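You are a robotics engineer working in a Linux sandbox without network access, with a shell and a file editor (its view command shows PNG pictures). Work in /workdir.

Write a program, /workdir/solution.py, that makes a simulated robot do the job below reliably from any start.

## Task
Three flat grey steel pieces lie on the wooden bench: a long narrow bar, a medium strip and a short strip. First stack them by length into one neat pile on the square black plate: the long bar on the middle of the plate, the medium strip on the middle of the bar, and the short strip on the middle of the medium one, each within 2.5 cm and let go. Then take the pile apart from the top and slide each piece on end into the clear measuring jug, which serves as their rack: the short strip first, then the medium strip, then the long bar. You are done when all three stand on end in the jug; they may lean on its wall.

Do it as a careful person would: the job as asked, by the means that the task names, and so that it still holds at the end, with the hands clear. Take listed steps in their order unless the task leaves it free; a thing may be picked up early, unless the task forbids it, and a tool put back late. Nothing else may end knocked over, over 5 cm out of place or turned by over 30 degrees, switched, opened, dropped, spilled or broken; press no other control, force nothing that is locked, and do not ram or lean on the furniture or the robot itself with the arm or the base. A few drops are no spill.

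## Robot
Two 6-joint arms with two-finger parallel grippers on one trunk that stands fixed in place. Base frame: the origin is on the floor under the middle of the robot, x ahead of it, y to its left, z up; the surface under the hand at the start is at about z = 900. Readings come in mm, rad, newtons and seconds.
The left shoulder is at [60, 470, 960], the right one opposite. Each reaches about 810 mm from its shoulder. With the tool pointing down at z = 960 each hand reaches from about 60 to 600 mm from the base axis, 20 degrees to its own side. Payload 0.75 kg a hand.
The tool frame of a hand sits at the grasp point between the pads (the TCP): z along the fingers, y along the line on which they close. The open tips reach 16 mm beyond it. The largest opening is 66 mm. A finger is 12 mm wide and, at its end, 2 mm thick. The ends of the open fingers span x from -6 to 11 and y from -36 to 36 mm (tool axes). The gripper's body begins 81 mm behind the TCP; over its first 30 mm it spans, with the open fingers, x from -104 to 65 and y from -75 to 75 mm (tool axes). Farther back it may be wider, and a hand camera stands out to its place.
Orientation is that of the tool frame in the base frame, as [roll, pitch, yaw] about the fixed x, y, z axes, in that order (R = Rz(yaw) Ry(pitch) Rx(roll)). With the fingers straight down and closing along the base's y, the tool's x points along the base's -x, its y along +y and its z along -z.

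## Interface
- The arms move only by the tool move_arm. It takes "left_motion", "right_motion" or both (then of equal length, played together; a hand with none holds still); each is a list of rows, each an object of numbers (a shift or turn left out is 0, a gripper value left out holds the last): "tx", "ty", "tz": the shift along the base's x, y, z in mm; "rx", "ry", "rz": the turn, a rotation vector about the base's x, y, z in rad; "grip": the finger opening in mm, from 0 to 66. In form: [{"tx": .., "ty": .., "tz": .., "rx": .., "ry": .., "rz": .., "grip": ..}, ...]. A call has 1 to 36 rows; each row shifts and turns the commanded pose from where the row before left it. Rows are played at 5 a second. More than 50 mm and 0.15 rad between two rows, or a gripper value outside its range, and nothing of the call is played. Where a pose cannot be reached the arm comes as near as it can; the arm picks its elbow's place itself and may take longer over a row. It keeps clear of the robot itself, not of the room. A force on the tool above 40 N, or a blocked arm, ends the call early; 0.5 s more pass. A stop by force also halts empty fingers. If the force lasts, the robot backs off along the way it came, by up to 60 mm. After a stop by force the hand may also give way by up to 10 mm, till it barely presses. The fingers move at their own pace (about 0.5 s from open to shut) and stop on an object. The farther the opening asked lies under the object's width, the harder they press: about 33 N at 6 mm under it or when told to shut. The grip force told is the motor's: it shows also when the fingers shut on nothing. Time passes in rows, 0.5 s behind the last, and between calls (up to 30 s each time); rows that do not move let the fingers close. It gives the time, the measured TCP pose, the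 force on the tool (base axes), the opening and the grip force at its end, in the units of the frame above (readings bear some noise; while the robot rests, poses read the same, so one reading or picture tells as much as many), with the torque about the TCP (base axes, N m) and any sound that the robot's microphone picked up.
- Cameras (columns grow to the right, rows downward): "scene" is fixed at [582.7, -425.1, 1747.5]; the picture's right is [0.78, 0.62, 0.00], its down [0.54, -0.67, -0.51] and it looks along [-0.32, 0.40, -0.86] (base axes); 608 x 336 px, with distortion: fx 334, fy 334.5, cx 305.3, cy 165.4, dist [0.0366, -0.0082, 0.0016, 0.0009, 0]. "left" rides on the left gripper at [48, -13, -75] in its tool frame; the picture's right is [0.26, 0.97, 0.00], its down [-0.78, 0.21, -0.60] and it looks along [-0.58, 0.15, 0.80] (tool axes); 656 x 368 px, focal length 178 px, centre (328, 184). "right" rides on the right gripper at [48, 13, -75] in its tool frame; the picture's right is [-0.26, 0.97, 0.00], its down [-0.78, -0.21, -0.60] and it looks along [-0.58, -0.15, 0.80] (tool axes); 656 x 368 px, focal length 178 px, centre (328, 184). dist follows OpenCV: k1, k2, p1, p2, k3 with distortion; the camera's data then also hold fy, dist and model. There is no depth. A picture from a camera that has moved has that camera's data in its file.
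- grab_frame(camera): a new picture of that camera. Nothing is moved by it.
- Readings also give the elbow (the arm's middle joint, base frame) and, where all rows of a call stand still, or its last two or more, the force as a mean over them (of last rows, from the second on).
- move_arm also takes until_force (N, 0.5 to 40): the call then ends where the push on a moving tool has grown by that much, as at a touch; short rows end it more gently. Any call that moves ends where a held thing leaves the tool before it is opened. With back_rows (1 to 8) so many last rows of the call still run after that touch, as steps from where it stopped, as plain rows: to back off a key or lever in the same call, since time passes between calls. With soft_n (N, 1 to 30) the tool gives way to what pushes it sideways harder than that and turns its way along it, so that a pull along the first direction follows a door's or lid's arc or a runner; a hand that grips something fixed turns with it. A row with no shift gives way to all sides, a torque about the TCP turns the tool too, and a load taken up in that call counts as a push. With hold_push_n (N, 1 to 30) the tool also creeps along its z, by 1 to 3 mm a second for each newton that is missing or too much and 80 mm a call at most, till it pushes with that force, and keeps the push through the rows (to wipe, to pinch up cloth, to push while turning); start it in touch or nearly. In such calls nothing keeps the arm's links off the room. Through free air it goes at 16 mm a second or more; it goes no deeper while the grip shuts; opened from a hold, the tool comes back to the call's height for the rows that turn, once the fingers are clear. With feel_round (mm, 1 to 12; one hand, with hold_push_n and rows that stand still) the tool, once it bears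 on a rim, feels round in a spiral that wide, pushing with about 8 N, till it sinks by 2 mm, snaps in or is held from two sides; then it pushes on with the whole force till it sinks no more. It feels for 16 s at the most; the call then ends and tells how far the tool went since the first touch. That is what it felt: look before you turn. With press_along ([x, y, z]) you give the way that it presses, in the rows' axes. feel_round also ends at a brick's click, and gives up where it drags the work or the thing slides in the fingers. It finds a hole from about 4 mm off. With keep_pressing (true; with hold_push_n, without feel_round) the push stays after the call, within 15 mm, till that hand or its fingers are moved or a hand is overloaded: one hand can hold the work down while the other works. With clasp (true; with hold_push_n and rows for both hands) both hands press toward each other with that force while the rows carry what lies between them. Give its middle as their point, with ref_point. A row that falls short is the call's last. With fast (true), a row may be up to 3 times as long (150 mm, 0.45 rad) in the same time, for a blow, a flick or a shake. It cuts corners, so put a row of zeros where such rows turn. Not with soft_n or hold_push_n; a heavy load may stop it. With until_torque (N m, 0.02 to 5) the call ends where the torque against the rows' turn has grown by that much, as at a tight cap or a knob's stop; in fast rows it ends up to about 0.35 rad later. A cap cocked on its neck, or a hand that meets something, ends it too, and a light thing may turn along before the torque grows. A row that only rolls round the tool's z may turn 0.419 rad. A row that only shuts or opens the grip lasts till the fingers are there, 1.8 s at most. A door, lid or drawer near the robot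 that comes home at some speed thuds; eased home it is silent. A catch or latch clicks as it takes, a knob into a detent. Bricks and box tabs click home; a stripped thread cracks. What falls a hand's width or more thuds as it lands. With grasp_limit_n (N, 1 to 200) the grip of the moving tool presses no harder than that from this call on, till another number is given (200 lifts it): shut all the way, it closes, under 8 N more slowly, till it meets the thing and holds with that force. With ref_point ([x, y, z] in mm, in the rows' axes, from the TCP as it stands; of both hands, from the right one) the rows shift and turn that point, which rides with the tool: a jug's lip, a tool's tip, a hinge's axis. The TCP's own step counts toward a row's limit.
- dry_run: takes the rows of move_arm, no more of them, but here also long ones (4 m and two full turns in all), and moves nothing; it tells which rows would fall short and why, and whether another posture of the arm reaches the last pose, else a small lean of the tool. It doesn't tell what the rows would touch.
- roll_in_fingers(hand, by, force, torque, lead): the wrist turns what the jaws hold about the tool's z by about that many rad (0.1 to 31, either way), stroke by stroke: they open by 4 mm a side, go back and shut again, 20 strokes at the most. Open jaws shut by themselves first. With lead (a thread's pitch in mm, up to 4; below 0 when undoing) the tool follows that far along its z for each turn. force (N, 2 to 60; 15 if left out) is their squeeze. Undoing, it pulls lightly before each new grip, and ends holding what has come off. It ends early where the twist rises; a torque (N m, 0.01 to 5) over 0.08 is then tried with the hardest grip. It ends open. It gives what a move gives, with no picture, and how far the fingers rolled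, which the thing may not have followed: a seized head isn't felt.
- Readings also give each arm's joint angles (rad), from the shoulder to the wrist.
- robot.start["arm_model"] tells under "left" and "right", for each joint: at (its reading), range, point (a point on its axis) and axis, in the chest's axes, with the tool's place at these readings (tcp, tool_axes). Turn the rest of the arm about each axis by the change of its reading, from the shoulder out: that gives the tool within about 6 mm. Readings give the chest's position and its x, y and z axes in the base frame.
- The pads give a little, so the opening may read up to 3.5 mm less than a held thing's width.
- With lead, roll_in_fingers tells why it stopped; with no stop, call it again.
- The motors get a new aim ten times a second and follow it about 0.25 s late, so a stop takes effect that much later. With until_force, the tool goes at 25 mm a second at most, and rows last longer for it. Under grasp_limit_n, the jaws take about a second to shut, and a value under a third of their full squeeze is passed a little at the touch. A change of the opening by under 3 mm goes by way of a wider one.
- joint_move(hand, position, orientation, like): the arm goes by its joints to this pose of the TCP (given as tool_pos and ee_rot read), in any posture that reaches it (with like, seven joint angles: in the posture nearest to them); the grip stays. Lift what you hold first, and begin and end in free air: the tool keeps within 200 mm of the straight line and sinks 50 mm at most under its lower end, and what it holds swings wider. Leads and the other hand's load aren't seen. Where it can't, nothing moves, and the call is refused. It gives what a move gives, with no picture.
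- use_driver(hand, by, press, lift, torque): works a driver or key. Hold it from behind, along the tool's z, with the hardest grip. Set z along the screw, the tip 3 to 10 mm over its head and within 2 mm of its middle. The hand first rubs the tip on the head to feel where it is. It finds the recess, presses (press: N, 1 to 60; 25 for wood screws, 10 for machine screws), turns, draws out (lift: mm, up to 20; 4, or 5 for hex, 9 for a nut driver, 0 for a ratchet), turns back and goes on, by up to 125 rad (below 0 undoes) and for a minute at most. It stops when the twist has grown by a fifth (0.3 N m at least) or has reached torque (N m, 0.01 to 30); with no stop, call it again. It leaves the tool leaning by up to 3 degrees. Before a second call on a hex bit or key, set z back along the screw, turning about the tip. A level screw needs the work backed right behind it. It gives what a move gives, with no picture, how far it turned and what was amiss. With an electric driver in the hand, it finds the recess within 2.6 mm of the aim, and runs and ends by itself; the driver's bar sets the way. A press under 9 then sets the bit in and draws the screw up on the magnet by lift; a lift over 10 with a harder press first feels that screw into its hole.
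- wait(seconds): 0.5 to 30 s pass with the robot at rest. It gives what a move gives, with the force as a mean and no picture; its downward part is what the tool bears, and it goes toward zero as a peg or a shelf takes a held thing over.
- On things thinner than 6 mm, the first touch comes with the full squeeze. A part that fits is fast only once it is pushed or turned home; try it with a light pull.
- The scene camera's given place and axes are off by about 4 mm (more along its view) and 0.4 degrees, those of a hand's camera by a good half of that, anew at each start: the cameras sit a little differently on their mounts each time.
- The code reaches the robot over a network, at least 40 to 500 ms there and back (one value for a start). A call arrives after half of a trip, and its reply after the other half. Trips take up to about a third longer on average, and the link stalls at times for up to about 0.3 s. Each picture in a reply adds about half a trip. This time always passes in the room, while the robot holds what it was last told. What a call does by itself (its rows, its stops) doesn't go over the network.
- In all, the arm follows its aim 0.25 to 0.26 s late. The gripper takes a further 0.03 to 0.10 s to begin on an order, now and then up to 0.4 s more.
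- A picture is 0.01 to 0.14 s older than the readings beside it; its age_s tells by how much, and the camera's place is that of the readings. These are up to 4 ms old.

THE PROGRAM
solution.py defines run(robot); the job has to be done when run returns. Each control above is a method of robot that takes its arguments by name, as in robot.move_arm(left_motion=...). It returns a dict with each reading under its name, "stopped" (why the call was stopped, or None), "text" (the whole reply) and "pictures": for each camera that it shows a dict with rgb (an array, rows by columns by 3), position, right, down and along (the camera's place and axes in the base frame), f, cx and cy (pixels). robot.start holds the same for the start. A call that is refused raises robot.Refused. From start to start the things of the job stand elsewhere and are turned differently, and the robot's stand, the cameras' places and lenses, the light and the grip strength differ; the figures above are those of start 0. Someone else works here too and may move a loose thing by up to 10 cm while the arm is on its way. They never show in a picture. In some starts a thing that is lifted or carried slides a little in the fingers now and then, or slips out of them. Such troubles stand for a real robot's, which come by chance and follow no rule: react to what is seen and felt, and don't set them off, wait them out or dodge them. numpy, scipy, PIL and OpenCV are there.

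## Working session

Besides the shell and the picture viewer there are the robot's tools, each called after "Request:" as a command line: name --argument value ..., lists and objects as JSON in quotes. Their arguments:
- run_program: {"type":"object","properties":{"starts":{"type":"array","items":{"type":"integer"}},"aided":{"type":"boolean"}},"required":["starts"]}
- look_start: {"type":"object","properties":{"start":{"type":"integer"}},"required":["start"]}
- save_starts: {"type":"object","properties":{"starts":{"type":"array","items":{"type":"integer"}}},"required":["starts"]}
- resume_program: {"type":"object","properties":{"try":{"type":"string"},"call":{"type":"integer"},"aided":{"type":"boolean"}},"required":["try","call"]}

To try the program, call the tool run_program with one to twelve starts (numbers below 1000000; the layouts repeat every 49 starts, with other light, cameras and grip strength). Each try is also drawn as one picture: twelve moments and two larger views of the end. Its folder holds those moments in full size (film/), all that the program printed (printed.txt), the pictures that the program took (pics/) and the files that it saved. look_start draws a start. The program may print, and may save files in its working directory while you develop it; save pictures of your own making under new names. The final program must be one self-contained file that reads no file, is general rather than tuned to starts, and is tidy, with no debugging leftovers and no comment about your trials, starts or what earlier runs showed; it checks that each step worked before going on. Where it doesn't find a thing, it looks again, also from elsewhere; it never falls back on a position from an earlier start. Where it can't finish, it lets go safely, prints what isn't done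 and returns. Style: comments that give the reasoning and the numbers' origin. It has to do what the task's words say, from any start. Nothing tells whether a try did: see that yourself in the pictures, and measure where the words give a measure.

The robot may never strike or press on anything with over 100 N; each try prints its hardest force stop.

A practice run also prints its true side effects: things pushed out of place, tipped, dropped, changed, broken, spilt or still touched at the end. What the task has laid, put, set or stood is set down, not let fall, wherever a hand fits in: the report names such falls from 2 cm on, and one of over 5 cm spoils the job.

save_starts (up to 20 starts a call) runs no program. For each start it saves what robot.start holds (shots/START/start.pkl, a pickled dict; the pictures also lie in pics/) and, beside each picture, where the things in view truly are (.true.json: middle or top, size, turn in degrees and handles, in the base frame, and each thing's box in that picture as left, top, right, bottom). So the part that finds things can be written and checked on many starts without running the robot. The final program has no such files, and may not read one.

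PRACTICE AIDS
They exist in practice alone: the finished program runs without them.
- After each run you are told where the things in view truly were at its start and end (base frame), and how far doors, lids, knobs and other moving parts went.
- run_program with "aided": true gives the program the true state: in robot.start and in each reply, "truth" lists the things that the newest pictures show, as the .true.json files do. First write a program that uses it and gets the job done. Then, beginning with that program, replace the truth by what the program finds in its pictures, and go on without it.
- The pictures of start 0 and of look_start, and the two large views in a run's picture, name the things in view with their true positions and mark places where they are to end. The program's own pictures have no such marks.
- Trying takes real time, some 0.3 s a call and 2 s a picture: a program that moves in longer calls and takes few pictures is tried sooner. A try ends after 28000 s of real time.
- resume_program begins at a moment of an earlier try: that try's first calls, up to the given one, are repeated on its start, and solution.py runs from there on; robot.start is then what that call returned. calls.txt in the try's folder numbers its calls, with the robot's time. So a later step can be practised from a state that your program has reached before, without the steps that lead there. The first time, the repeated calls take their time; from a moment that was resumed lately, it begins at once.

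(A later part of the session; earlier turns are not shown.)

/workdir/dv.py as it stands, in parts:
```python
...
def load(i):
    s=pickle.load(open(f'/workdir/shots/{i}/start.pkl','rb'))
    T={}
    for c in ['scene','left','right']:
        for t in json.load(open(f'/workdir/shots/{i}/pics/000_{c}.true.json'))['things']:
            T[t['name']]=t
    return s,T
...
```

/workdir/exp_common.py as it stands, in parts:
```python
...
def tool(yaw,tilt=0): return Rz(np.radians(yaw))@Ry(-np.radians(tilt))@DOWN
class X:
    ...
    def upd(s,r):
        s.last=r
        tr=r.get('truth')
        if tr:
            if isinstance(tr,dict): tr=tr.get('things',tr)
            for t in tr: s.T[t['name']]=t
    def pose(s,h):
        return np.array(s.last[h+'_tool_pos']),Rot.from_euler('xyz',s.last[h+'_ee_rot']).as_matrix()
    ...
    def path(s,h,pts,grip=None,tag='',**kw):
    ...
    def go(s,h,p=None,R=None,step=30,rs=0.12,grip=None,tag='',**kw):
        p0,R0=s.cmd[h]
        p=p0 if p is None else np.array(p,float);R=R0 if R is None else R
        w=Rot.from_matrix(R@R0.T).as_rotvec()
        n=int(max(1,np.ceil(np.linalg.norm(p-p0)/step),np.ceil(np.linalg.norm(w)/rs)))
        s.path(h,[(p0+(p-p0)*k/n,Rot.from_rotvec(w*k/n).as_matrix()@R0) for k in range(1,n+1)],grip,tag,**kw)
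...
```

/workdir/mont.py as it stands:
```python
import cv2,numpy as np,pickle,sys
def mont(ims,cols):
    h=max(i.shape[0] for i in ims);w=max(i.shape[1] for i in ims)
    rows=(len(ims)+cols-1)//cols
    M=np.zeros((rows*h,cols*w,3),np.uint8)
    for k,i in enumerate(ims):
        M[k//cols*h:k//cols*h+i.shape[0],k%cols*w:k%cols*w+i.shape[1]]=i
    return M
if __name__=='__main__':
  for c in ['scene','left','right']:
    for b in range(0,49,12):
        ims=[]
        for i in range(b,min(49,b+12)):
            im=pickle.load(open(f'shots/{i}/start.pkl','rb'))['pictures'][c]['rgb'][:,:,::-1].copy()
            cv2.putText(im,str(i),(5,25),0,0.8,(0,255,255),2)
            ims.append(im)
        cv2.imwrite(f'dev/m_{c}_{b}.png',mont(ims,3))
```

View /workdir/dev/a.png

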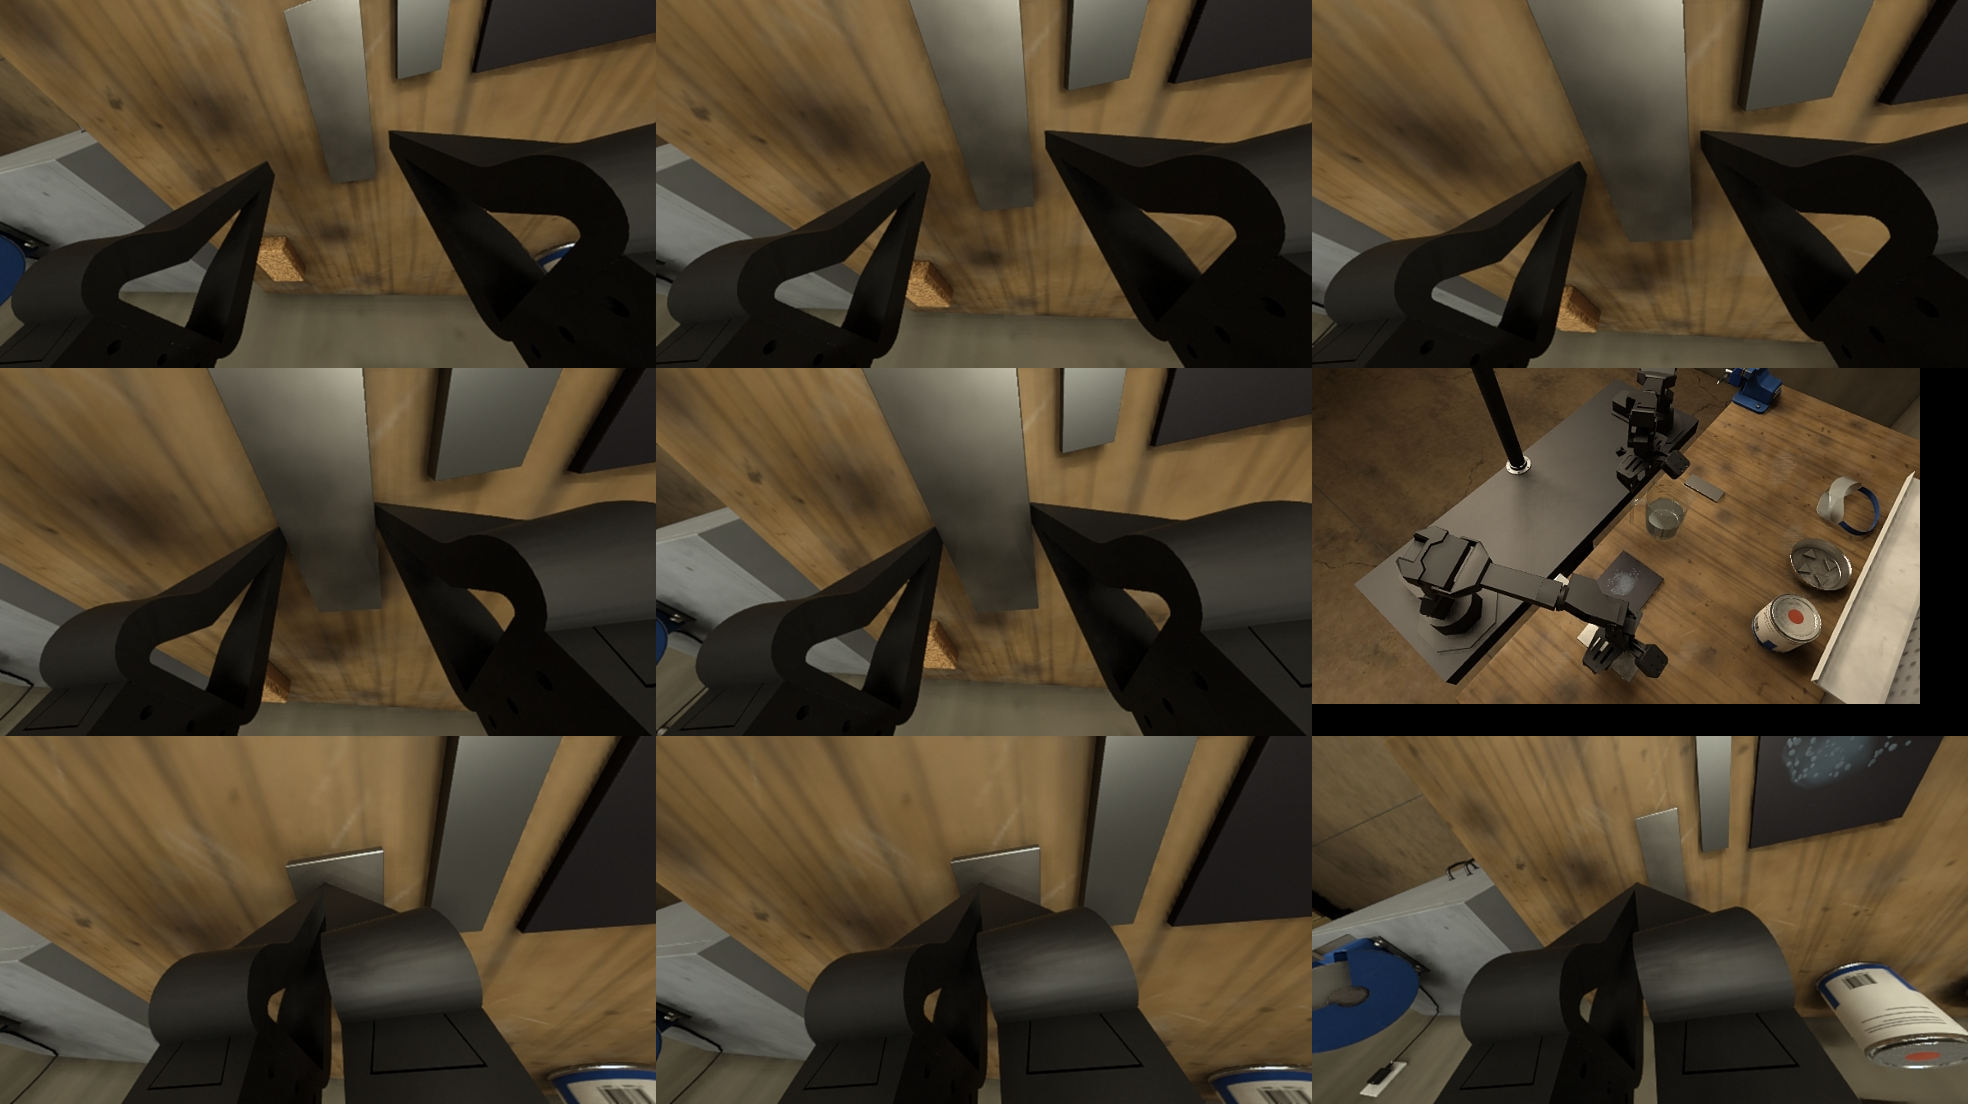

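```bash
cd /workdir; python3 -c "
from dv import *
L=pickle.load(open('runs/004_start0/log.pkl','rb'))
ims=[]
for k in [1,5,10]:
    im=L[k]['pic']['rgb'][:,:,::-1].astype(float)/255
    im=(np.clip(im*2.5,0,1)**0.6*255).astype(np.uint8)[110:]
    im=cv2.resize(im,None,fx=2,fy=2,interpolation=cv2.INTER_CUBIC)
    for u in range(0,656,50):
        cv2.line(im,(u*2,0),(u*2,8),(0,0,255));cv2.putText(im,str(u),(u*2,20),0,.4,(0,0,255))
    for v in range(150,368,50):
        cv2.line(im,(0,(v-110)*2),(8,(v-110)*2),(0,0,255));cv2.putText(im,str(v),(10,(v-110)*2),0,.4,(0,0,255))
    ims.append(im)
cv2.imwrite('dev/a.png',mont(ims,1))
"
```

```text
(no output)
```

View /workdir/dev/a.png

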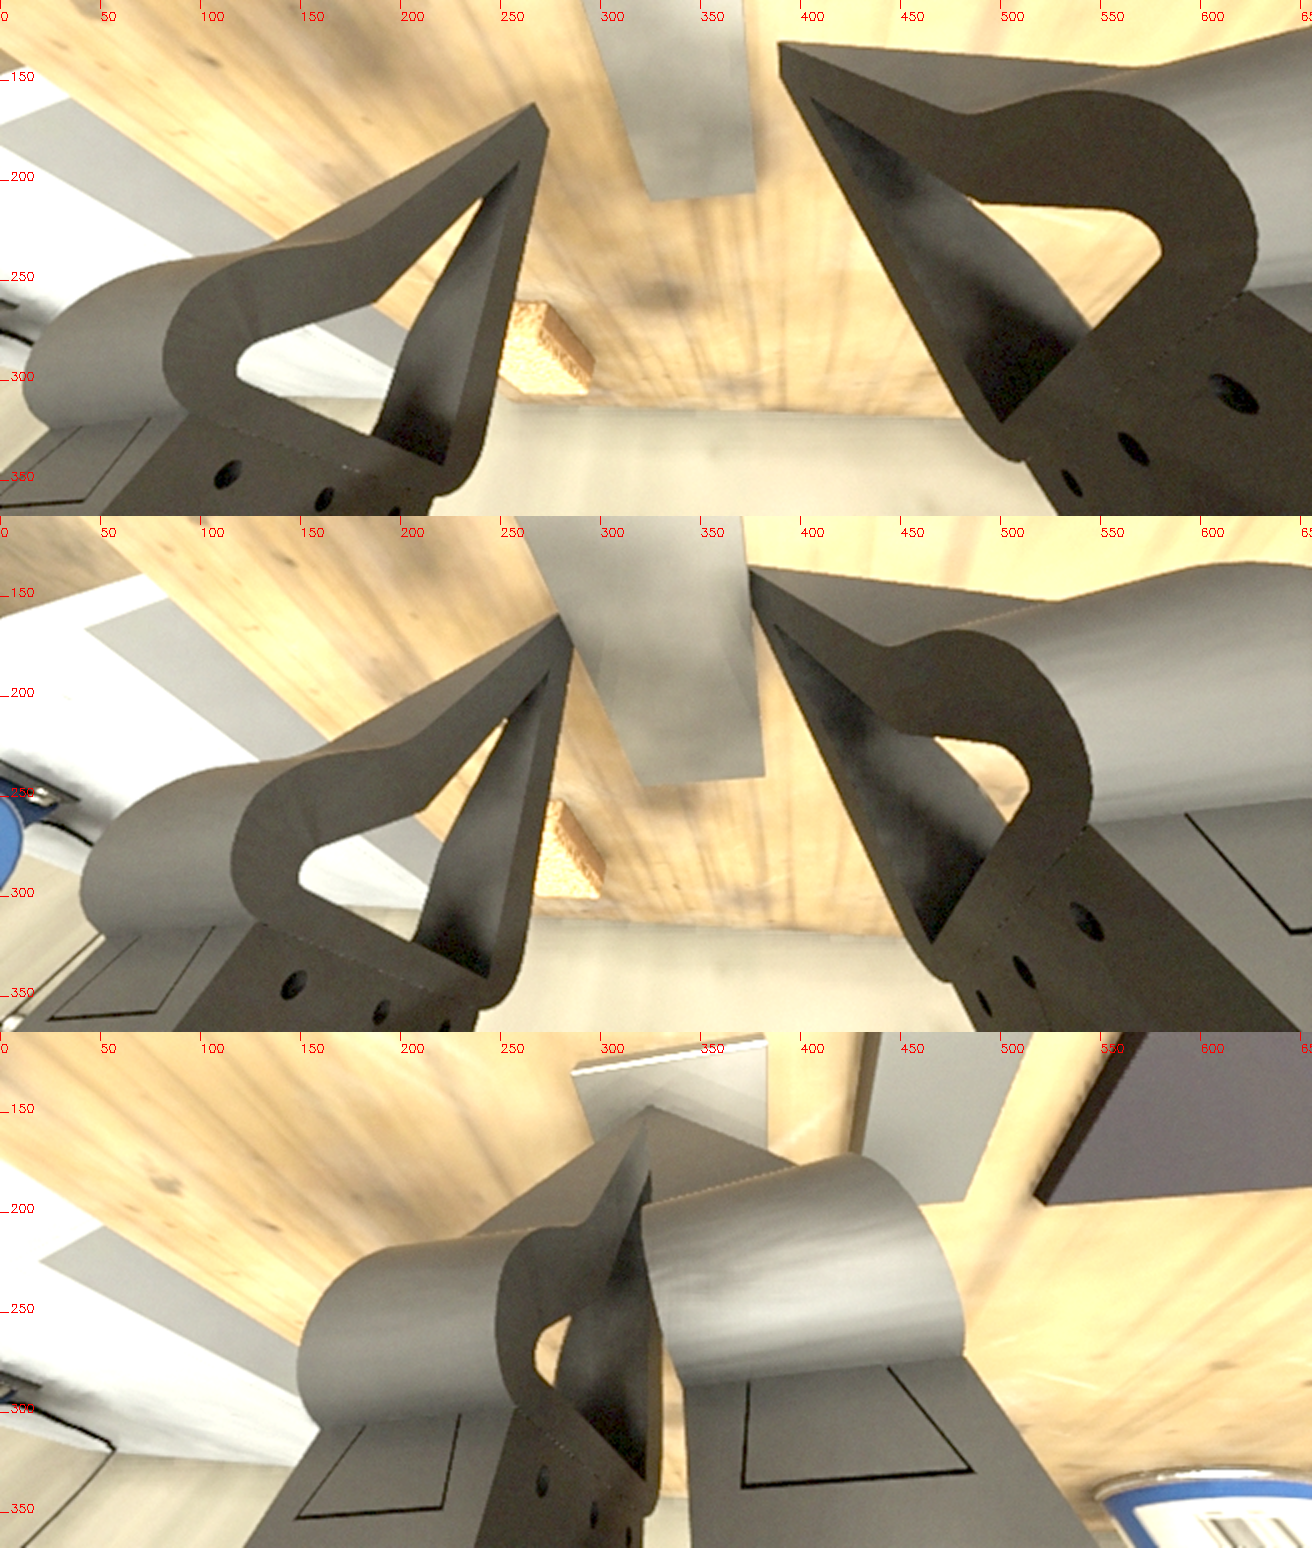

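```bash
cd /workdir; python3 -c "
from dv import *
from scipy.spatial.transform import Rotation as Rot
np.set_printoptions(precision=4,suppress=True)
L=pickle.load(open('runs/004_start0/log.pkl','rb'))
for k in (1,5,10):
    p=L[k]['pic'];s=L[k]['state']
    R=Rot.from_euler('xyz',s['right_ee_rot']).as_matrix();t=np.array(s['right_tool_pos'])
    C=R.T@(p['position']-t);A=R.T@np.array([p['right'],p['down'],p['along']]).T
    print(C,A.T.ravel())
def tri(obs,sg):
    M=np.zeros((3,3));b=np.zeros(3)
    for (u,v),w in zip(obs,[66,49.6,0.1]):
        d=A@np.array([(u-328)/177.9,(v-184)/177.9,1]);d/=np.linalg.norm(d)
        o=C-np.array([0,sg*w/2,0]);P=np.eye(3)-np.outer(d,d);M+=P;b+=P@o
    return np.linalg.solve(M,b).round(1)
for n,o in dict(tip=[(267,161.5),(279.5,159),(325,147)],tip2=[(274,175),(286,174)],conc=[(178,229),(200,223),(290,205)],ib=[(94,316),(130,313),(257,297)],ob=[(25,323),(52,320),(160,308)],oc=[(137,232),(157,227),(233,211)],hb=[(222,342),(244,341),(321,334)],xb=[(218,358),(240,357),(322,352)],bul=[(82,290),(116,284),(248,265)]).items(): print(n,tri(o,-1))
for n,o in dict(tip=[(389.5,131),(374,134),(325,147)],oc=[(570,144),(528,153),(400,177)],ib=[(622,256),(544,265),(341,287)]).items(): print(n,tri(o,1))
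"
```

```text
[ 48.2691  10.7148 -74.3684] [-0.2551  0.967  -0.001  -0.7761 -0.2053 -0.5962 -0.5767 -0.1513  0.8027]
[ 47.815   10.5578 -76.0229] [-0.2554  0.9668 -0.0019 -0.7753 -0.2059 -0.597  -0.5777 -0.151   0.8022]
[ 47.8347  10.7365 -75.4846] [-0.2564  0.9665 -0.0019 -0.7753 -0.2068 -0.5967 -0.5772 -0.1516  0.8024]
tip [10.1 -0.7  9.1]
tip2 [-5.5 -6.2 19.9]
conc [ 21.3  -5.8 -44. ]
ib [ 21.2  -7.6 -63.8]
ob [ 21.5 -25.7 -63.6]
oc [ 20.7 -23.2 -41. ]
hb [-15.3  -8.1 -60.1]
xb [-15.5  -7.8 -63.8]
bul [ 26.3  -7.3 -61.3]
tip [10.1 -0.7  9.7]
oc [ 21.5  20.7 -42.6]
ib [ 21.2   5.6 -64.1]
```

```bash
cd /workdir; cat > kin.py <<'E'
class Kin:
    def __init__(s,robot,h):
        m=robot.start['arm_model'][h];s.h=h
        s.at=np.array(m['at']);s.ax=np.array(m['axis']);s.pt=np.array(m['point'])+[0,0,960]
        s.tcp=np.array(m['tcp'])+[0,0,960];s.R0=np.array(m['tool_axes']).T
        u,_,v=np.linalg.svd(s.R0);s.R0=u@v
        s.rng=np.array(m['range'])
    def fk(s,q):
        R=np.eye(3);t=np.zeros(3);J=[]
        for j in range(7):
            if j==2: continue
            a=s.ax[j]/np.linalg.norm(s.ax[j]);J.append((R@a,R@s.pt[j]+t))
            Rj=Rot.from_rotvec(a*(q[j]-s.at[j])).as_matrix()
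            t=t+R@(s.pt[j]-Rj@s.pt[j]);R=R@Rj
        p=R@s.tcp+t
        return p,R@s.R0,np.array([np.r_[np.cross(a,p-o),a] for a,o in J]).T
    def ik(s,p,R,q):
        q=np.array(q,float)
        for _ in range(30):
            p0,R0,J=s.fk(q);e=np.r_[p-p0,Rot.from_matrix(R@R0.T).as_rotvec()]
            q[[0,1,3,4,5,6]]+=np.clip(np.linalg.solve(J,e),-.3,.3)
        return q
E
cat > e2.py <<'E'
def run(robot):
    x=X(robot);h='right';K=Kin(robot,h);KL=Kin(robot,'left')
    def js(tag):
        for hh,k in (('right',K),):
            q=np.array(x.last[hh+'_joint angles']);p,R=x.pose(hh)
            qm=k.ik(p,R,q);qc=k.ik(*x.cmd[hh],q);J=k.fk(q)[2]
            tau=J.T@np.r_[np.array(x.last[hh+'_contact_force'])/1000,x.last[hh+'_wrist_torque']]
            print(f"{tag:8s} t={x.last['clock']:.1f} err",p-x.cmd[hh][0],'dq',((qm-qc)*1000)[[0,1,3,4,5,6]],'tau',np.round(tau,2).tolist(),'L',x.last['left_contact_force'],x.last['left_tool_pos'])
    x.show=lambda h,tag:js(tag)
    P=np.array([400,-250,1020.])
    x.go(h,P,tool(0),tag='go')
    for k in range(5):
        x.upd(robot.wait(seconds=2));js('wait')
    for d in ([0,0,30],[0,0,-30],[30,0,0],[-30,0,0],[0,30,0],[0,-30,0]):
        x.go(h,P+d,tag='out');x.go(h,P,tag=str(d))
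    for k in range(6): x.go(h,P+[0,0,3*k+3],tag='z+3')
    for k in range(6): x.go(h,P+[0,0,15-3*k],tag='z-3')
    for k in range(6): x.go(h,P+[0,3*k+3,0],tag='y+3')
    for k in range(6): x.go(h,P+[0,15-3*k,0],tag='y-3')
    # dither in joint space
    qc=K.ik(P,tool(0),x.last[h+'_joint angles'])
    for rep in range(2):
        pts=[]
        for k,a in enumerate([1,1,-.85,-.85,.7,.7,-.55,-.55,.4,.4,-.25,-.25,0]):
            pts.append(K.fk(qc+a*np.array([.025,.02,0,-.02,.02,.025,.02]))[:2])
        x.path(h,pts,tag='dither')
    P=np.array([550,-50,1020.]);R=tool(40,35)
    x.go(h,[400,-250,1120]);x.go(h,P+[0,0,100],R,tag='far');x.go(h,P,tag='fardown')
    for d in ([0,0,30],[0,0,-30],[30,0,0],[-30,0,0],[0,30,0],[0,-30,0]):
        x.go(h,P+d,tag='out');x.go(h,P,tag=str(d))
    print(robot.dry_run(right_motion=[dict(tx=200,ty=100)])['text'])
E
cat exp_common.py kin.py e2.py > solution.py
```

```text
(no output)
```

Request:
run_program --starts '[8]' --aided true

```text
start 8: the program ran to its end; ended at 70 s after 60 calls; force stops 0; side effects: none; picture: runs/005_start8/film.png
truly, at the start (base frame, mm): sawn flat bar middle [363.0, -189.0, 905.0], turned 180.0 degrees; scaly cover plate middle [477.0, -68.0, 903.0], turned -5.0 degrees; long butt strip middle [376.0, -280.0, 904.0], turned 180.0 degrees; short butt strip middle [532.0, 314.0, 904.0], turned 180.0 degrees; jug top [432.0, 126.0, 904.0], turned -149.0 degrees; water jug middle [420.0, 118.0, 972.0], turned -149.0 degrees
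truly, at the end (base frame, mm): sawn flat bar middle [363.0, -189.0, 905.0], turned 180.0 degrees; scaly cover plate middle [477.0, -68.0, 903.0], turned -5.0 degrees; long butt strip middle [376.0, -280.0, 904.0], turned 180.0 degrees; short butt strip middle [532.0, 314.0, 904.0], turned 180.0 degrees; jug top [432.0, 126.0, 904.0], turned -149.0 degrees; water jug middle [420.0, 118.0, 972.0], turned -149.0 degrees; lid middle [750.0, -10.0, 1019.0], turned 180.0 degrees; tin of primer middle [750.0, -10.0, 958.0], turned 180.0 degrees; steel offcut middle [735.0, 187.0, 918.0], turned 30.0 degrees; steel offcut middle [787.0, 186.0, 918.0], turned -40.0 degrees; sanding block middle [749.0, -400.0, 915.0], turned 180.0 degrees; scrap dish middle [760.0, 210.0, 921.0], turned 180.0 degrees; steel offcut middle [737.0, 233.0, 918.0], turned -110.0 degrees; steel offcut middle [784.0, 233.0, 918.0], turned 180.0 degrees
37.2  -1.5] dq [-17.    2.7  -3.9  -8.9   2.5 105.7] tau [-0.21, -0.51, 0.7, -0.16, 1.73, 0.07] L [0.4, -0.2, 0.7] [264.7, 119.0, 1110.8]
fardown  t=59.2 err [-25.7 -35.9 -22.1] dq [-15.9 -93.4 188.2  -4.5  46.2 104.1] tau [-0.4, -1.07, -6.86, -0.12, -5.5, -0.03] L [-0.7, -0.8, -1.1] [264.7, 118.9, 1110.8]
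out      t=60.1 err [-26.  -36.6 -21. ] dq [ -15.4 -121.6  237.3   -7.8   20.4  107.9] tau [-0.3, 3.79, 4.09, 0.01, 2.02, 0.02] L [-0.3, 0.4, 0.8] [264.7, 118.9, 1110.8]
[0, 0, 30] t=60.9 err [-25.5 -35.1 -17.8] dq [-14.5 -96.2 180.7  -6.5  49.4 108.5] tau [-0.32, -1.92, -6.19, -0.05, -4.58, 0.03] L [-0.2, 0.2, 0.8] [264.7, 118.9, 1110.8]
out      t=61.8 err [-26.7 -34.6 -13.5] dq [-12.  -92.6 161.6  -8.8  60.1 112.1] tau [-0.14, -1.51, -5.47, -0.02, -3.83, 0.02] L [-0.2, 0.6, -0.2] [264.7, 118.9, 1110.8]
[0, 0, -30] t=62.7 err [-26.6 -35.  -21.2] dq [-12.4 -96.3 190.9  -9.3  43.4 113.7] tau [-0.09, 4.22, 3.94, 0.0, 1.57, 0.04] L [0.3, -0.5, 0.4] [264.7, 118.9, 1110.8]
out      t=63.6 err [-29.3 -36.4  -3.6] dq [ -11.8 -181.   304.5  -14.6  -15.8  111.9] tau [-0.08, 3.87, 7.46, -0.11, 5.49, -0.01] L [0.3, -0.8, 0.0] [264.7, 118.9, 1110.8]
[30, 0, 0] t=64.4 err [-23.4 -36.3 -21.9] dq [-19.5 -89.1 181.2  -2.4  45.7 102.4] tau [-0.03, -1.86, -6.84, 0.04, -5.2, 0.03] L [-0.3, 0.1, -0.1] [264.7, 118.9, 1110.7]
out      t=65.3 err [-23.2 -35.  -17.8] dq [-16.4 -72.7 133.9   0.   74.9 104.7] tau [-0.32, -1.2, -6.37, -0.11, -4.59, 0.03] L [0.0, 1.1, -0.1] [264.7, 118.9, 1110.7]
[-30, 0, 0] t=66.2 err [-29.7 -36.2  -0.9] dq [  -9.9 -135.3  199.4  -11.6   42.   114.9] tau [-0.21, 2.65, 6.79, -0.04, 4.75, 0.02] L [-0.1, 0.6, -0.6] [264.7, 118.9, 1110.7]
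out      t=67.1 err [-28.8 -39.5  -2.3] dq [ -14.4 -180.9  296.5   -1.5   -7.8  107.5] tau [-0.23, 3.59, 7.41, 0.12, 5.42, 0.04] L [-0.3, 1.5, 0.1] [264.7, 118.9, 1110.7]
[0, 30, 0] t=68.0 err [-26.2 -34.4 -22.2] dq [-11.9 -91.4 185.3 -10.   46.4 111.9] tau [0.68, -1.28, -6.44, 0.1, -5.04, -0.02] L [-0.9, 0.2, 0.9] [264.7, 119.0, 1110.7]
out      t=68.8 err [-26.4 -34.3 -20.7] dq [-14.  -79.2 155.1 -15.   59.6 112. ] tau [0.34, -1.86, -6.8, 0.04, -4.7, -0.03] L [-0.1, -0.1, 0.6] [264.7, 118.9, 1110.7]
[0, -30, 0] t=69.7 err [-28.5 -40.   -2.9] dq [ -18.1 -142.3  217.8   -5.    30.2  104.9] tau [-0.24, 2.83, 6.82, 0.02, 4.63, 0.01] L [0.4, -0.4, 0.4] [264.7, 118.9, 1110.7]
right hand would fall short: row 1 (row 1: the arm is stretched; short by 168.0 mm and 0.0 rad; no clear posture reaches the last pose from here)
```

```bash
cd /workdir; head -48 runs/005_start8/printed.txt | sed 's/\] \[2.*//; s/  */ /g' | cut -c1-150; head -c 600 runs/005_start8/calls.txt | tail -3
```

```text
go t=1.7 err [-1.5 -1.3 6.5] dq [ -1.3 -12.9 -4.3 1.2 10.5 -1.9] tau [-0.12, -2.21, -2.71, -0.12, -0.56, -0.01] L [-0.5, 2.5, -1.9
wait t=4.4 err [-1.5 -2.2 5. ] dq [ -3.4 -13.6 1.7 1.7 6.1 -4.1] tau [0.4, -1.22, -1.48, 0.07, -0.16, 0.04] L [-1.4, 0.8, -0.8
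wait t=7.1 err [-1.5 -2.3 4.4] dq [ -4.2 -12.5 2.2 2.8 6.2 -2.8] tau [0.11, -0.87, -0.62, -0.08, 0.25, -0.01] L [-0.8, 1.1, 0.4
wait t=9.8 err [-1.7 -2.3 4. ] dq [ -3.9 -13. 4.2 2.8 4.7 -2.5] tau [0.17, -1.19, -0.63, -0.0, 0.37, 0.03] L [-0.1, 1.5, -0.5
wait t=12.5 err [-0.7 -1.8 3. ] dq [ -4.2 -11.4 5.4 2.8 -1.7 -2.9] tau [0.03, -1.38, -2.55, -0.1, -0.85, -0.03] L [0.5, 0.7, 0.3
wait t=15.2 err [-1.1 -2.1 2.3] dq [ -4.8 -11.7 8.2 3.9 -2.5 -3.6] tau [-0.21, -1.69, -2.3, -0.14, -0.55, 0.02] L [-0.6, 0.4, 0.1
out t=16.1 err [-1.7 -3. -3.7] dq [ -5.6 -7.9 23. 3.2 -11.2 -4. ] tau [0.34, 1.67, 4.32, 0.15, 2.1, 0.02] L [-0.7, 0.9, -0.4
[0, 0, 30] t=17.0 err [-0.2 -2.5 4.7] dq [ -6.3 -11.7 0.1 2.9 3.8 -5. ] tau [0.37, -1.99, -2.98, 0.17, -0.93, 0.02] L [0.0, 0.8, -0.1
out t=17.8 err [-0.8 -3. 8.6] dq [ -6.4 -22.8 2.1 2.5 4.9 -5.3] tau [-0.19, -2.29, -2.23, -0.14, -0.2, -0.03] L [0.3, 1.3, 0.0
[0, 0, -30] t=18.7 err [-2.7 -4.1 -4.3] dq [-6.7 -8. 25.2 3.5 -8.8 -5.5] tau [-0.29, 2.05, 4.14, -0.23, 1.71, 0.0] L [-0.1, 0.0, -0.3
out t=19.6 err [-4.6 -2.8 2.4] dq [ -1.4 -23.8 25.9 2.8 -8.4 -0. ] tau [-0.07, 1.81, 5.55, -0.1, 3.04, 0.03] L [-0.3, 0.3, 0.7
[30, 0, 0] t=20.5 err [ 2.2 -1.1 -5.8] dq [-7. 18.2 -5.3 3.6 5. -5.8] tau [-0.02, -0.87, -5.66, -0.14, -3.51, -0.05] L [-0.3, 0.8, 0.9
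out t=21.4 err [ 1.5 0.5 -3.6] dq [-3.6 17.1 -9.8 4.7 9. -2.6] tau [-0.07, -0.5, -4.86, -0.12, -2.92, -0.05] L [0.0, 0.9, -1.1
[-30, 0, 0] t=22.3 err [-4.2 -0.9 2.7] dq [ 2.1 -19. 16.6 3.4 -4.5 3.4] tau [0.25, 1.58, 5.41, 0.12, 2.87, 0.04] L [-0.9, 0.6, 0.0
out t=23.2 err [-2.6 -4.3 1.9] dq [ -6.6 -20.3 22. 4.2 -7.3 -5.3] tau [-0.24, 1.74, 5.79, -0.15, 3.18, -0.04] L [-0.1, 1.4, -0.9
[0, 30, 0] t=24.1 err [-0.1 1.9 -6.5] dq [ 1.9 18. -2.6 4.3 3.3 3.1] tau [-0.04, -0.66, -5.49, -0.04, -3.44, 0.04] L [0.3, 0.0, -0.1
out t=24.9 err [ 0.2 0.8 -5.5] dq [-0.2 15.6 -1.9 3.5 3.9 0.9] tau [0.16, -0.28, -5.2, 0.01, -3.29, -0.01] L [0.6, 0.0, 0.4
[0, -30, 0] t=25.8 err [-2.1 -3.4 0.8] dq [ -6.5 -15.9 18.8 4.5 -8.1 -5.3] tau [-0.25, 1.36, 5.3, -0.22, 2.92, -0.05] L [-0.5, 0.6, -0.4
z+3 t=26.7 err [-1.8 -2.3 1. ] dq [ -4.6 -13.1 14.4 4.5 -6.5 -3.4] tau [-0.28, 1.47, 5.43, -0.18, 2.97, -0.03] L [-0.8, 0.5, -0.1
z+3 t=27.6 err [-2.5 -2.8 -0.1] dq [ -5.4 -13.1 18.1 5.8 -6.2 -4.2] tau [-0.03, 1.64, 5.04, -0.06, 2.56, -0.03] L [0.2, 1.6, 0.3
z+3 t=28.5 err [-2.3 -2.6 -0.2] dq [ -5.2 -12.2 17.2 5.8 -6.3 -4. ] tau [0.24, 1.93, 4.91, 0.12, 2.31, 0.04] L [-0.4, 0.4, -0.1
z+3 t=29.4 err [-2.4 -2.5 -1.1] dq [ -4. -11.5 19.1 4.1 -7.9 -2.7] tau [-0.11, 1.67, 5.09, -0.08, 2.56, -0.0] L [0.0, 0.1, -0.2
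z+3 t=30.3 err [-1.9 -2.6 -0.9] dq [ -4.9 -10.3 16.9 4.1 -6.8 -3.5] tau [0.01, 1.74, 5.04, -0.04, 2.52, -0.03] L [-0.8, 0.1, -1.1
z+3 t=31.2 err [-1.9 -2.3 -1.1] dq [-4.3 -9.8 16.9 4.1 -7.3 -2.8] tau [-0.28, 1.71, 4.89, -0.21, 2.39, -0.02] L [0.2, 0.9, 0.2
z-3 t=32.0 err [-1.5 -1.9 2. ] dq [ -4.3 -10.2 7.1 4.7 0.1 -2.9] tau [-0.12, -0.4, 0.32, -0.08, 0.72, -0.03] L [0.4, 0.5, -0.1
z-3 t=32.9 err [-0.2 -1.1 4.7] dq [ -4.5 -11.3 -0.4 5.1 0.1 -3.2] tau [-0.29, -2.01, -2.71, -0.19, -0.65, -0.05] L [0.4, 0.2, -0.2
z-3 t=33.8 err [ 0. -1. 4.5] dq [ -4.1 -11.8 0.9 4. -2.4 -2.8] tau [-0.22, -1.99, -2.69, -0.14, -0.65, -0.07] L [-0.9, 0.3, 0.2
z-3 t=34.7 err [-0.2 -0.9 4.8] dq [ -4.1 -11.2 -0.9 5.1 0.5 -2.9] tau [-0.22, -2.14, -2.79, -0.16, -0.65, -0.04] L [0.2, 1.2, 0.2
z-3 t=35.7 err [-0.6 -1.1 5.3] dq [ -4. -12.9 -0.2 5.1 1.5 -2.8] tau [-0.02, -2.15, -2.91, -0.03, -0.71, -0.03] L [0.3, 0.4, 0.1
z-3 t=36.6 err [-0.4 -1.2 4.4] dq [ -4.5 -12.4 2.1 5.1 -1.3 -3.4] tau [-0.38, -2.15, -3.11, -0.18, -0.84, -0.04] L [0.1, 0.0, -0.5
y+3 t=37.4 err [-1.5 -2.4 4. ] dq [ -4.6 -16.9 9.6 3.4 -3.2 -3.3] tau [-0.36, -0.08, 1.92, -0.2, 1.53, -0.02] L [0.5, -0.1, 0.8
y+3 t=38.3 err [-2.1 -2.3 2.2] dq [ -3.8 -15. 13. 3.9 -4.2 -4.7] tau [-0.47, 1.38, 5.33, -0.25, 2.92, -0.04] L [-0.7, 0.4, -1.1
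y+3 t=39.2 err [-2.6 -2.7 1.8] dq [ -3.8 -17.1 17.3 3.8 -6.4 -4.8] tau [-0.17, 1.39, 5.48, -0.06, 3.02, -0.01] L [-1.1, 1.4, -0.7
y+3 t=40.1 err [-2.9 -3.3 0.9] dq [ -4.8 -18.3 22.1 4.4 -9.1 -3.6] tau [-0.07, 1.37, 5.53, -0.05, 3.15, -0.03] L [-0.8, -0.3, 0.4
y+3 t=40.9 err [-2.6 -3.5 1.6] dq [ -5.5 -18.1 19.6 4.3 -6.8 -4.3] tau [-0.07, 1.31, 5.63, -0.06, 3.22, -0.04] L [-0.1, 0.3, 0.8
y+3 t=41.8 err [-1.9 -3.5 1.4] dq [ -6.1 -16.8 18.5 3.7 -7.9 -4.8] tau [-0.52, 1.34, 5.52, -0.28, 3.1, -0.06] L [0.0, -0.1, -0.9
y-3 t=42.7 err [-2. -0.4 1.5] dq [ 0.2 -11. 10.2 3.7 -5.4 1.4] tau [0.26, 0.67, 2.8, 0.12, 1.45, -0.01] L [-0.5, -0.2, -0.3
y-3 t=43.5 err [-0.9 1. 1.2] dq [ 1.2 -4.6 2.3 4.3 -3.1 2.4] tau [0.36, -0.96, -2.17, 0.17, -1.17, 0.02] L [0.6, 1.2, 0.0
y-3 t=44.4 err [-0.8 1.3 -0.9] dq [ 1.5 0.8 1.9 4.7 -2.3 2.6] tau [0.41, -1.64, -4.15, 0.23, -2.01, 0.03] L [-0.5, 0.3, 0.7
y-3 t=45.3 err [-0.6 0.8 -3. ] dq [-0.2 5.6 2.3 5.4 -0.7 0.9] tau [0.31, -1.09, -4.45, 0.21, -2.57, 0.02] L [0.0, -0.2, -0.2
y-3 t=46.2 err [-0.5 1.2 -5.3] dq [ 1.4 10.6 3.3 3.6 -1.9 2.6] tau [0.4, -0.36, -4.91, 0.23, -3.15, 0.01] L [-0.1, -0.4, 0.2
y-3 t=47.0 err [ 0. 1.8 -6.3] dq [ 1.7 16.5 -1.3 4.1 1.3 2.9] tau [0.35, -0.6, -5.6, 0.18, -3.58, 0.04] L [-0.3, -0.3, -0.3
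dither t=50.4 err [-1.2 -2.2 -5.9] dq [-5.2 3.8 14.7 4.6 -4.8 -2.1] tau [-0.19, 0.97, -0.01, -0.02, -0.27, -0.01] L [-0.5, 0.4, -0.4
dither t=53.7 err [ 0.5 -2. -3.2] dq [-7.4 2.2 7.8 5.1 -4.9 -6.3] tau [-0.75, -0.17, -1.95, -0.47, -1.33, -0.02] L [0.1, 0.4, 0.4
 t=55.3 err [-2.4 -3.7 2.1] dq [ -7.6 -18.6 18.5 6.4 -6.3 -4.4] tau [-0.03, 2.04, 5.51, -0.13, 3.13, 0.02] L [0.3, 0.5, 0.4
far t=57.7 err [-25.1 -37.2 -1.5] dq [-17. 2.7 -3.9 -8.9 2.5 105.7] tau [-0.21, -0.51, 0.7, -0.16, 1.73, 0.07] L [0.4, -0.2, 0.7
fardown t=59.2 err [-25.7 -35.9 -22.1] dq [-15.9 -93.4 188.2 -4.5 46.2 104.1] tau [-0.4, -1.07, -6.86, -0.12, -5.5, -0.03] L [-0.7, -0.8, -1.1
out t=60.1 err [-26. -36.6 -21. ] dq [ -15.4 -121.6 237.3 -7.8 20.4 107.9] tau [-0.3, 3.79, 4.09, 0.01, 2.02, 0.02] L [-0.3, 0.4, 0.8
32 38.3 s move_arm
33 39.2 s move_arm
34 40.
```

```bash
cd /workdir; cat > exp_common.py <<'E'
import numpy as np, pickle, time, cv2
from scipy.spatial.transform import Rotation as Rot
np.set_printoptions(precision=1, suppress=True, linewidth=200)
def Rz(a): return Rot.from_rotvec([0,0,a]).as_matrix()
def Ry(a): return Rot.from_rotvec([0,a,0]).as_matrix()
def Rx(a): return Rot.from_rotvec([a,0,0]).as_matrix()
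DOWN=np.diag([-1.,1,-1])
def tool(yaw,tilt=0): return Rz(np.radians(yaw))@Ry(-np.radians(tilt))@DOWN
class X:
    def __init__(s,robot):
        s.r=robot; s.last=robot.start; s.log=[]; s.T={};s.quiet=False
        s.upd(robot.start)
    def upd(s,r):
        s.last=r
        for t in r.get('truth') or []: s.T[t['name']]=t
    def pose(s,h):
        return np.array(s.last[h+'_tool_pos']),Rot.from_euler('xyz',s.last[h+'_ee_rot']).as_matrix()
    def show(s,h,tag):
        r=s.last;p,R=s.pose(h)
        if tag or r['stopped']: print(f"{tag} p={p} F={r[h+'_contact_force']} w={r[h+'_gripper_width']} ff={r[h+'_finger_force']} {(r['stopped'] or '')[:90]}")
    def path(s,h,pts,grip=None,tag='',**kw):
        p0,R0=s.pose(h);rows=[]
        for p,R in pts:
            d=p-p0;w=Rot.from_matrix(R@R0.T).as_rotvec()
            row=dict(zip(['tx','ty','tz','rx','ry','rz'],map(float,[*d,*w])))
            if grip is not None: row['grip']=grip
            rows.append(row);p0,R0=p,R
        for k in range(0,len(rows),36):
            s.upd(s.r.move_arm(**{h+'_motion':rows[k:k+36]},**kw))
        s.show(h,tag)
    def go(s,h,p=None,R=None,step=30,rs=0.12,grip=None,tag='',**kw):
        p0,R0=s.pose(h)
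        p=p0 if p is None else np.array(p,float);R=R0 if R is None else R
        w=Rot.from_matrix(R@R0.T).as_rotvec()
        n=int(max(1,np.ceil(np.linalg.norm(p-p0)/step),np.ceil(np.linalg.norm(w)/rs)))
        s.path(h,[(p0+(p-p0)*k/n,Rot.from_rotvec(w*k/n).as_matrix()@R0) for k in range(1,n+1)],grip,tag,**kw)
    def by(s,h,d,**kw): s.go(h,s.pose(h)[0]+d,**kw)
    def settle(s,h,p,R,tol=1.2,n=6,tag='',**kw):
        for k in range(n):
            s.go(h,p,R,**kw)
            e=s.pose(h)[0]-p
            if np.linalg.norm(e)<tol: break
        if tag: print(tag,'settled',k+1,e)
    def snap(s,cam,tag=''):
        r=s.r.grab_frame(camera=cam)
        for t in r.get('truth') or []: s.T[t['name']]=t
        s.log.append(dict(tag=tag,cam=cam,pic=dict(r['pictures'][cam]),state={k:v for k,v in s.last.items() if k not in('pictures','truth')},T=dict(s.T)))
        return r
    def th(s,n):
        t=s.T[n];print('   ',n[:5],t['centre'],'yaw',t.get('yaw'),'tilt',t.get('tilt'),t.get('foot_top_z'))
    def save(s): pickle.dump(s.log,open('log.pkl','wb'))
BAR,MED,SHORT,PLATE,JUG='sawn flat bar','long butt strip','short butt strip','scaly cover plate','water jug'
E
cat > e3.py <<'E'
def pivot_test(x,h,name,inset,tilt=0):
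    t=x.T[name];c=np.array(t['centre']);L=t['size'][0]
    g=np.array([c[0]-L/2+inset,c[1],904.]);R=tool(0,tilt)
    piv=np.array([2.5,0,12])
    x.go(h,[*g[:2],1050],R,grip=66)
    x.settle(h,g+[0,0,40]-R@piv,R,tag='pre')
    x.settle(h,g+[0,0,18]-R@piv,R,tag='pre',step=8)
    x.by(h,[0,0,-30],step=2,until_force=5,tag='touch')
    x.snap(h)
    x.go(h,grip=0,tag='close');x.snap(h);x.th(name)
    p0=x.pose(h)[0];r=L-inset
    for a in [5,10,20,30,40,50,60,70,80,90]:
        a=np.radians(a)
        x.settle(h,p0+[r*(1-np.cos(a)),0,r*np.sin(a)],R,step=8,n=2);x.show(h,f'a{np.degrees(a):.0f}');x.th(name)
    x.snap(h);x.th(name)
    x.by(h,[0,0,30],step=8,tag='lift');x.snap(h);x.th(name);x.snap('scene')
    x.upd(x.r.wait(seconds=15));x.snap(h);x.th(name)
def run(robot):
    x=X(robot)
    pivot_test(x,'right',MED,15)
    pivot_test(x,'left',SHORT,15)
    x.save()
E
cat exp_common.py kin.py e3.py > solution.py
```

```text
(no output)
```

Request:
run_program --starts '[8]' --aided true

```text
start 8: the program ran to its end; ended at 101 s after 76 calls; force stops 0; side effects: none; picture: runs/006_start8/film.png
truly, at the start (base frame, mm): sawn flat bar middle [363.0, -189.0, 905.0], turned 180.0 degrees; scaly cover plate middle [477.0, -68.0, 903.0], turned -5.0 degrees; long butt strip middle [376.0, -280.0, 904.0], turned 180.0 degrees; short butt strip middle [532.0, 314.0, 904.0], turned 180.0 degrees; jug top [432.0, 126.0, 904.0], turned -149.0 degrees; water jug middle [420.0, 118.0, 972.0], turned -149.0 degrees
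truly, at the end (base frame, mm): sawn flat bar middle [363.0, -189.0, 905.0], turned 180.0 degrees; scaly cover plate middle [477.0, -68.0, 903.0], turned -5.0 degrees; long butt strip middle [376.0, -280.0, 904.0], turned 180.0 degrees; short butt strip middle [532.0, 315.0, 904.0], turned 179.0 degrees; steel offcut middle [737.0, 233.0, 918.0], turned -110.0 degrees; safety goggles middle [760.0, 450.0, 937.0], turned -90.0 degrees; steel offcut middle [735.0, 187.0, 918.0], turned 30.0 degrees; scrap dish middle [760.0, 210.0, 921.0], turned 180.0 degrees; steel offcut middle [784.0, 233.0, 918.0], turned 180.0 degrees; water jug middle [420.0, 118.0, 972.0], turned -149.0 degrees; steel offcut middle [787.0, 186.0, 918.0], turned -40.0 degrees; lid middle [750.0, -10.0, 1019.0], turned 180.0 degrees; tin of primer middle [750.0, -10.0, 958.0], turned 180.0 degrees
.3] F=[-14.1, -6.9, -9.2] w=0.0 ff=25.2 
    long  [376.0, -280.0, 904.0] yaw 180.0 tilt 0 [900.0, 908.0]
a80 p=[ 430.  -282.4 1065.4] F=[-11.1, -4.8, -5.1] w=0.0 ff=25.9 
    long  [376.0, -280.0, 904.0] yaw 180.0 tilt 0 [900.0, 908.0]
a90 p=[ 453.1 -281.5 1067.2] F=[-14.9, -6.8, -8.9] w=0.0 ff=25.3 
    long  [376.0, -280.0, 904.0] yaw 180.0 tilt 0 [900.0, 908.0]
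    long  [376.0, -280.0, 904.0] yaw 180.0 tilt 0 [900.0, 908.0]
lift p=[ 453.4 -282.4 1096. ] F=[-19.5, -8.2, -12.7] w=0.0 ff=25.6 
    long  [376.0, -280.0, 904.0] yaw 180.0 tilt 0 [900.0, 908.0]
    long  [376.0, -280.0, 904.0] yaw 180.0 tilt 0 [900.0, 908.0]
pre settled 5 [-0.7  0.3 -0.8]
pre settled 2 [-0.2  0.   0. ]
touch p=[489.2 314.1 924.9] F=[1.8, -0.3, -1.5] w=66.1 ff=0.1 stopped in row 6 (left hand): the force on the tool changed by as much as was asked; the c
close p=[486.7 314.4 925.4] F=[-7.3, 1.9, -2.7] w=0.0 ff=22.4 
    short [532.0, 315.0, 904.0] yaw 179.0 tilt 0 [900.0, 908.0]
a5 p=[487.3 314.9 931. ] F=[-2.5, 2.4, -8.2] w=0.0 ff=23.1 
    short [532.0, 315.0, 904.0] yaw 179.0 tilt 0 [900.0, 908.0]
a10 p=[489.7 313.8 946.3] F=[7.3, -1.5, -4.2] w=0.0 ff=22.8 
    short [532.0, 315.0, 904.0] yaw 179.0 tilt 0 [900.0, 908.0]
a20 p=[492.9 314.8 965.1] F=[-8.4, 2.5, -7.6] w=0.0 ff=22.5 
    short [532.0, 315.0, 904.0] yaw 179.0 tilt 0 [900.0, 908.0]
a30 p=[501.6 313.7 979. ] F=[-19.9, 5.2, -4.8] w=0.0 ff=22.9 
    short [532.0, 315.0, 904.0] yaw 179.0 tilt 0 [900.0, 908.0]
a40 p=[511.2 314.8 992. ] F=[-19.9, 6.7, -6.9] w=0.0 ff=22.1 
    short [532.0, 315.0, 904.0] yaw 179.0 tilt 0 [900.0, 908.0]
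a50 p=[ 524.1  313.7 1006.1] F=[-21.7, 6.3, -8.3] w=0.0 ff=22.7 
    short [532.0, 315.0, 904.0] yaw 179.0 tilt 0 [900.0, 908.0]
a60 p=[ 539.5  314.4 1017. ] F=[-24.2, 7.2, -8.9] w=0.0 ff=22.3 
    short [532.0, 315.0, 904.0] yaw 179.0 tilt 0 [900.0, 908.0]
a70 p=[ 555.4  313.6 1023.7] F=[-27.7, 7.4, -11.4] w=0.0 ff=23.1 
    short [532.0, 315.0, 904.0] yaw 179.0 tilt 0 [900.0, 908.0]
a80 p=[ 576.3  314.8 1014.3] F=[27.5, -8.5, 9.0] w=0.0 ff=23.0 
    short [532.0, 315.0, 904.0] yaw 179.0 tilt 0 [900.0, 908.0]
a90 p=[ 579.4  314.8 1035.3] F=[-6.8, 1.4, -0.1] w=0.0 ff=22.5 
    short [532.0, 315.0, 904.0] yaw 179.0 tilt 0 [900.0, 908.0]
    short [532.0, 315.0, 904.0] yaw 179.0 tilt 0 [900.0, 908.0]
lift p=[ 579.5  315.3 1035.3] F=[-6.8, 2.2, -1.7] w=0.0 ff=23.0 
    short [532.0, 315.0, 904.0] yaw 179.0 tilt 0 [900.0, 908.0]
    short [532.0, 315.0, 904.0] yaw 179.0 tilt 0 [900.0, 908.0]
```

```bash
cd /workdir; cat >> exp_common.py <<'E'
def touch(x,h,zexp,step=2.5):
    z=x.pose(h)[0][2]
    x.by(h,[0,0,min(0,zexp+6-z)],step=6)
    hist=[x.pose(h)[0][2]]
    for k in range(14):
        x.by(h,[0,0,-step]);hist.append(x.pose(h)[0][2])
        if len(hist)>2 and hist[-3]-hist[-1]<0.35*2*step: break
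    print('touch',np.array(hist),x.last[h+'_contact_force'])
E
cat > e3.py <<'E'
def pivot_test(x,h,name,inset,tilt=0):
    t=x.T[name];c=np.array(t['centre']);L=t['size'][0]
    g=np.array([c[0]-L/2+inset,c[1],904.]);R=tool(0,tilt)
    piv=np.array([2.5,0,12])
    x.go(h,[*g[:2],1050],R,grip=66)
    x.settle(h,g+[0,0,40]-R@piv,R,tag='pre')
    touch(x,h,(g-R@piv)[2])
    x.snap(h)
    x.go(h,grip=0,tag='close');x.snap(h);x.th(name)
    p0=x.pose(h)[0];r=L-inset
    for a in [10,20,30,45,60,75,90]:
        a=np.radians(a)
        x.settle(h,p0+[r*(1-np.cos(a)),0,r*np.sin(a)],R,step=8,n=2);x.show(h,f'a{np.degrees(a):.0f}');x.th(name)
    x.snap(h);x.th(name)
    x.by(h,[0,0,30],step=8,tag='lift');x.snap(h);x.th(name);x.snap('scene')
    x.upd(x.r.wait(seconds=15));x.snap(h);x.th(name)
def run(robot):
    x=X(robot)
    pivot_test(x,'right',MED,15)
    pivot_test(x,'left',SHORT,15,15)
    x.save()
E
cat exp_common.py kin.py e3.py > solution.py
```

```text
(no output)
```

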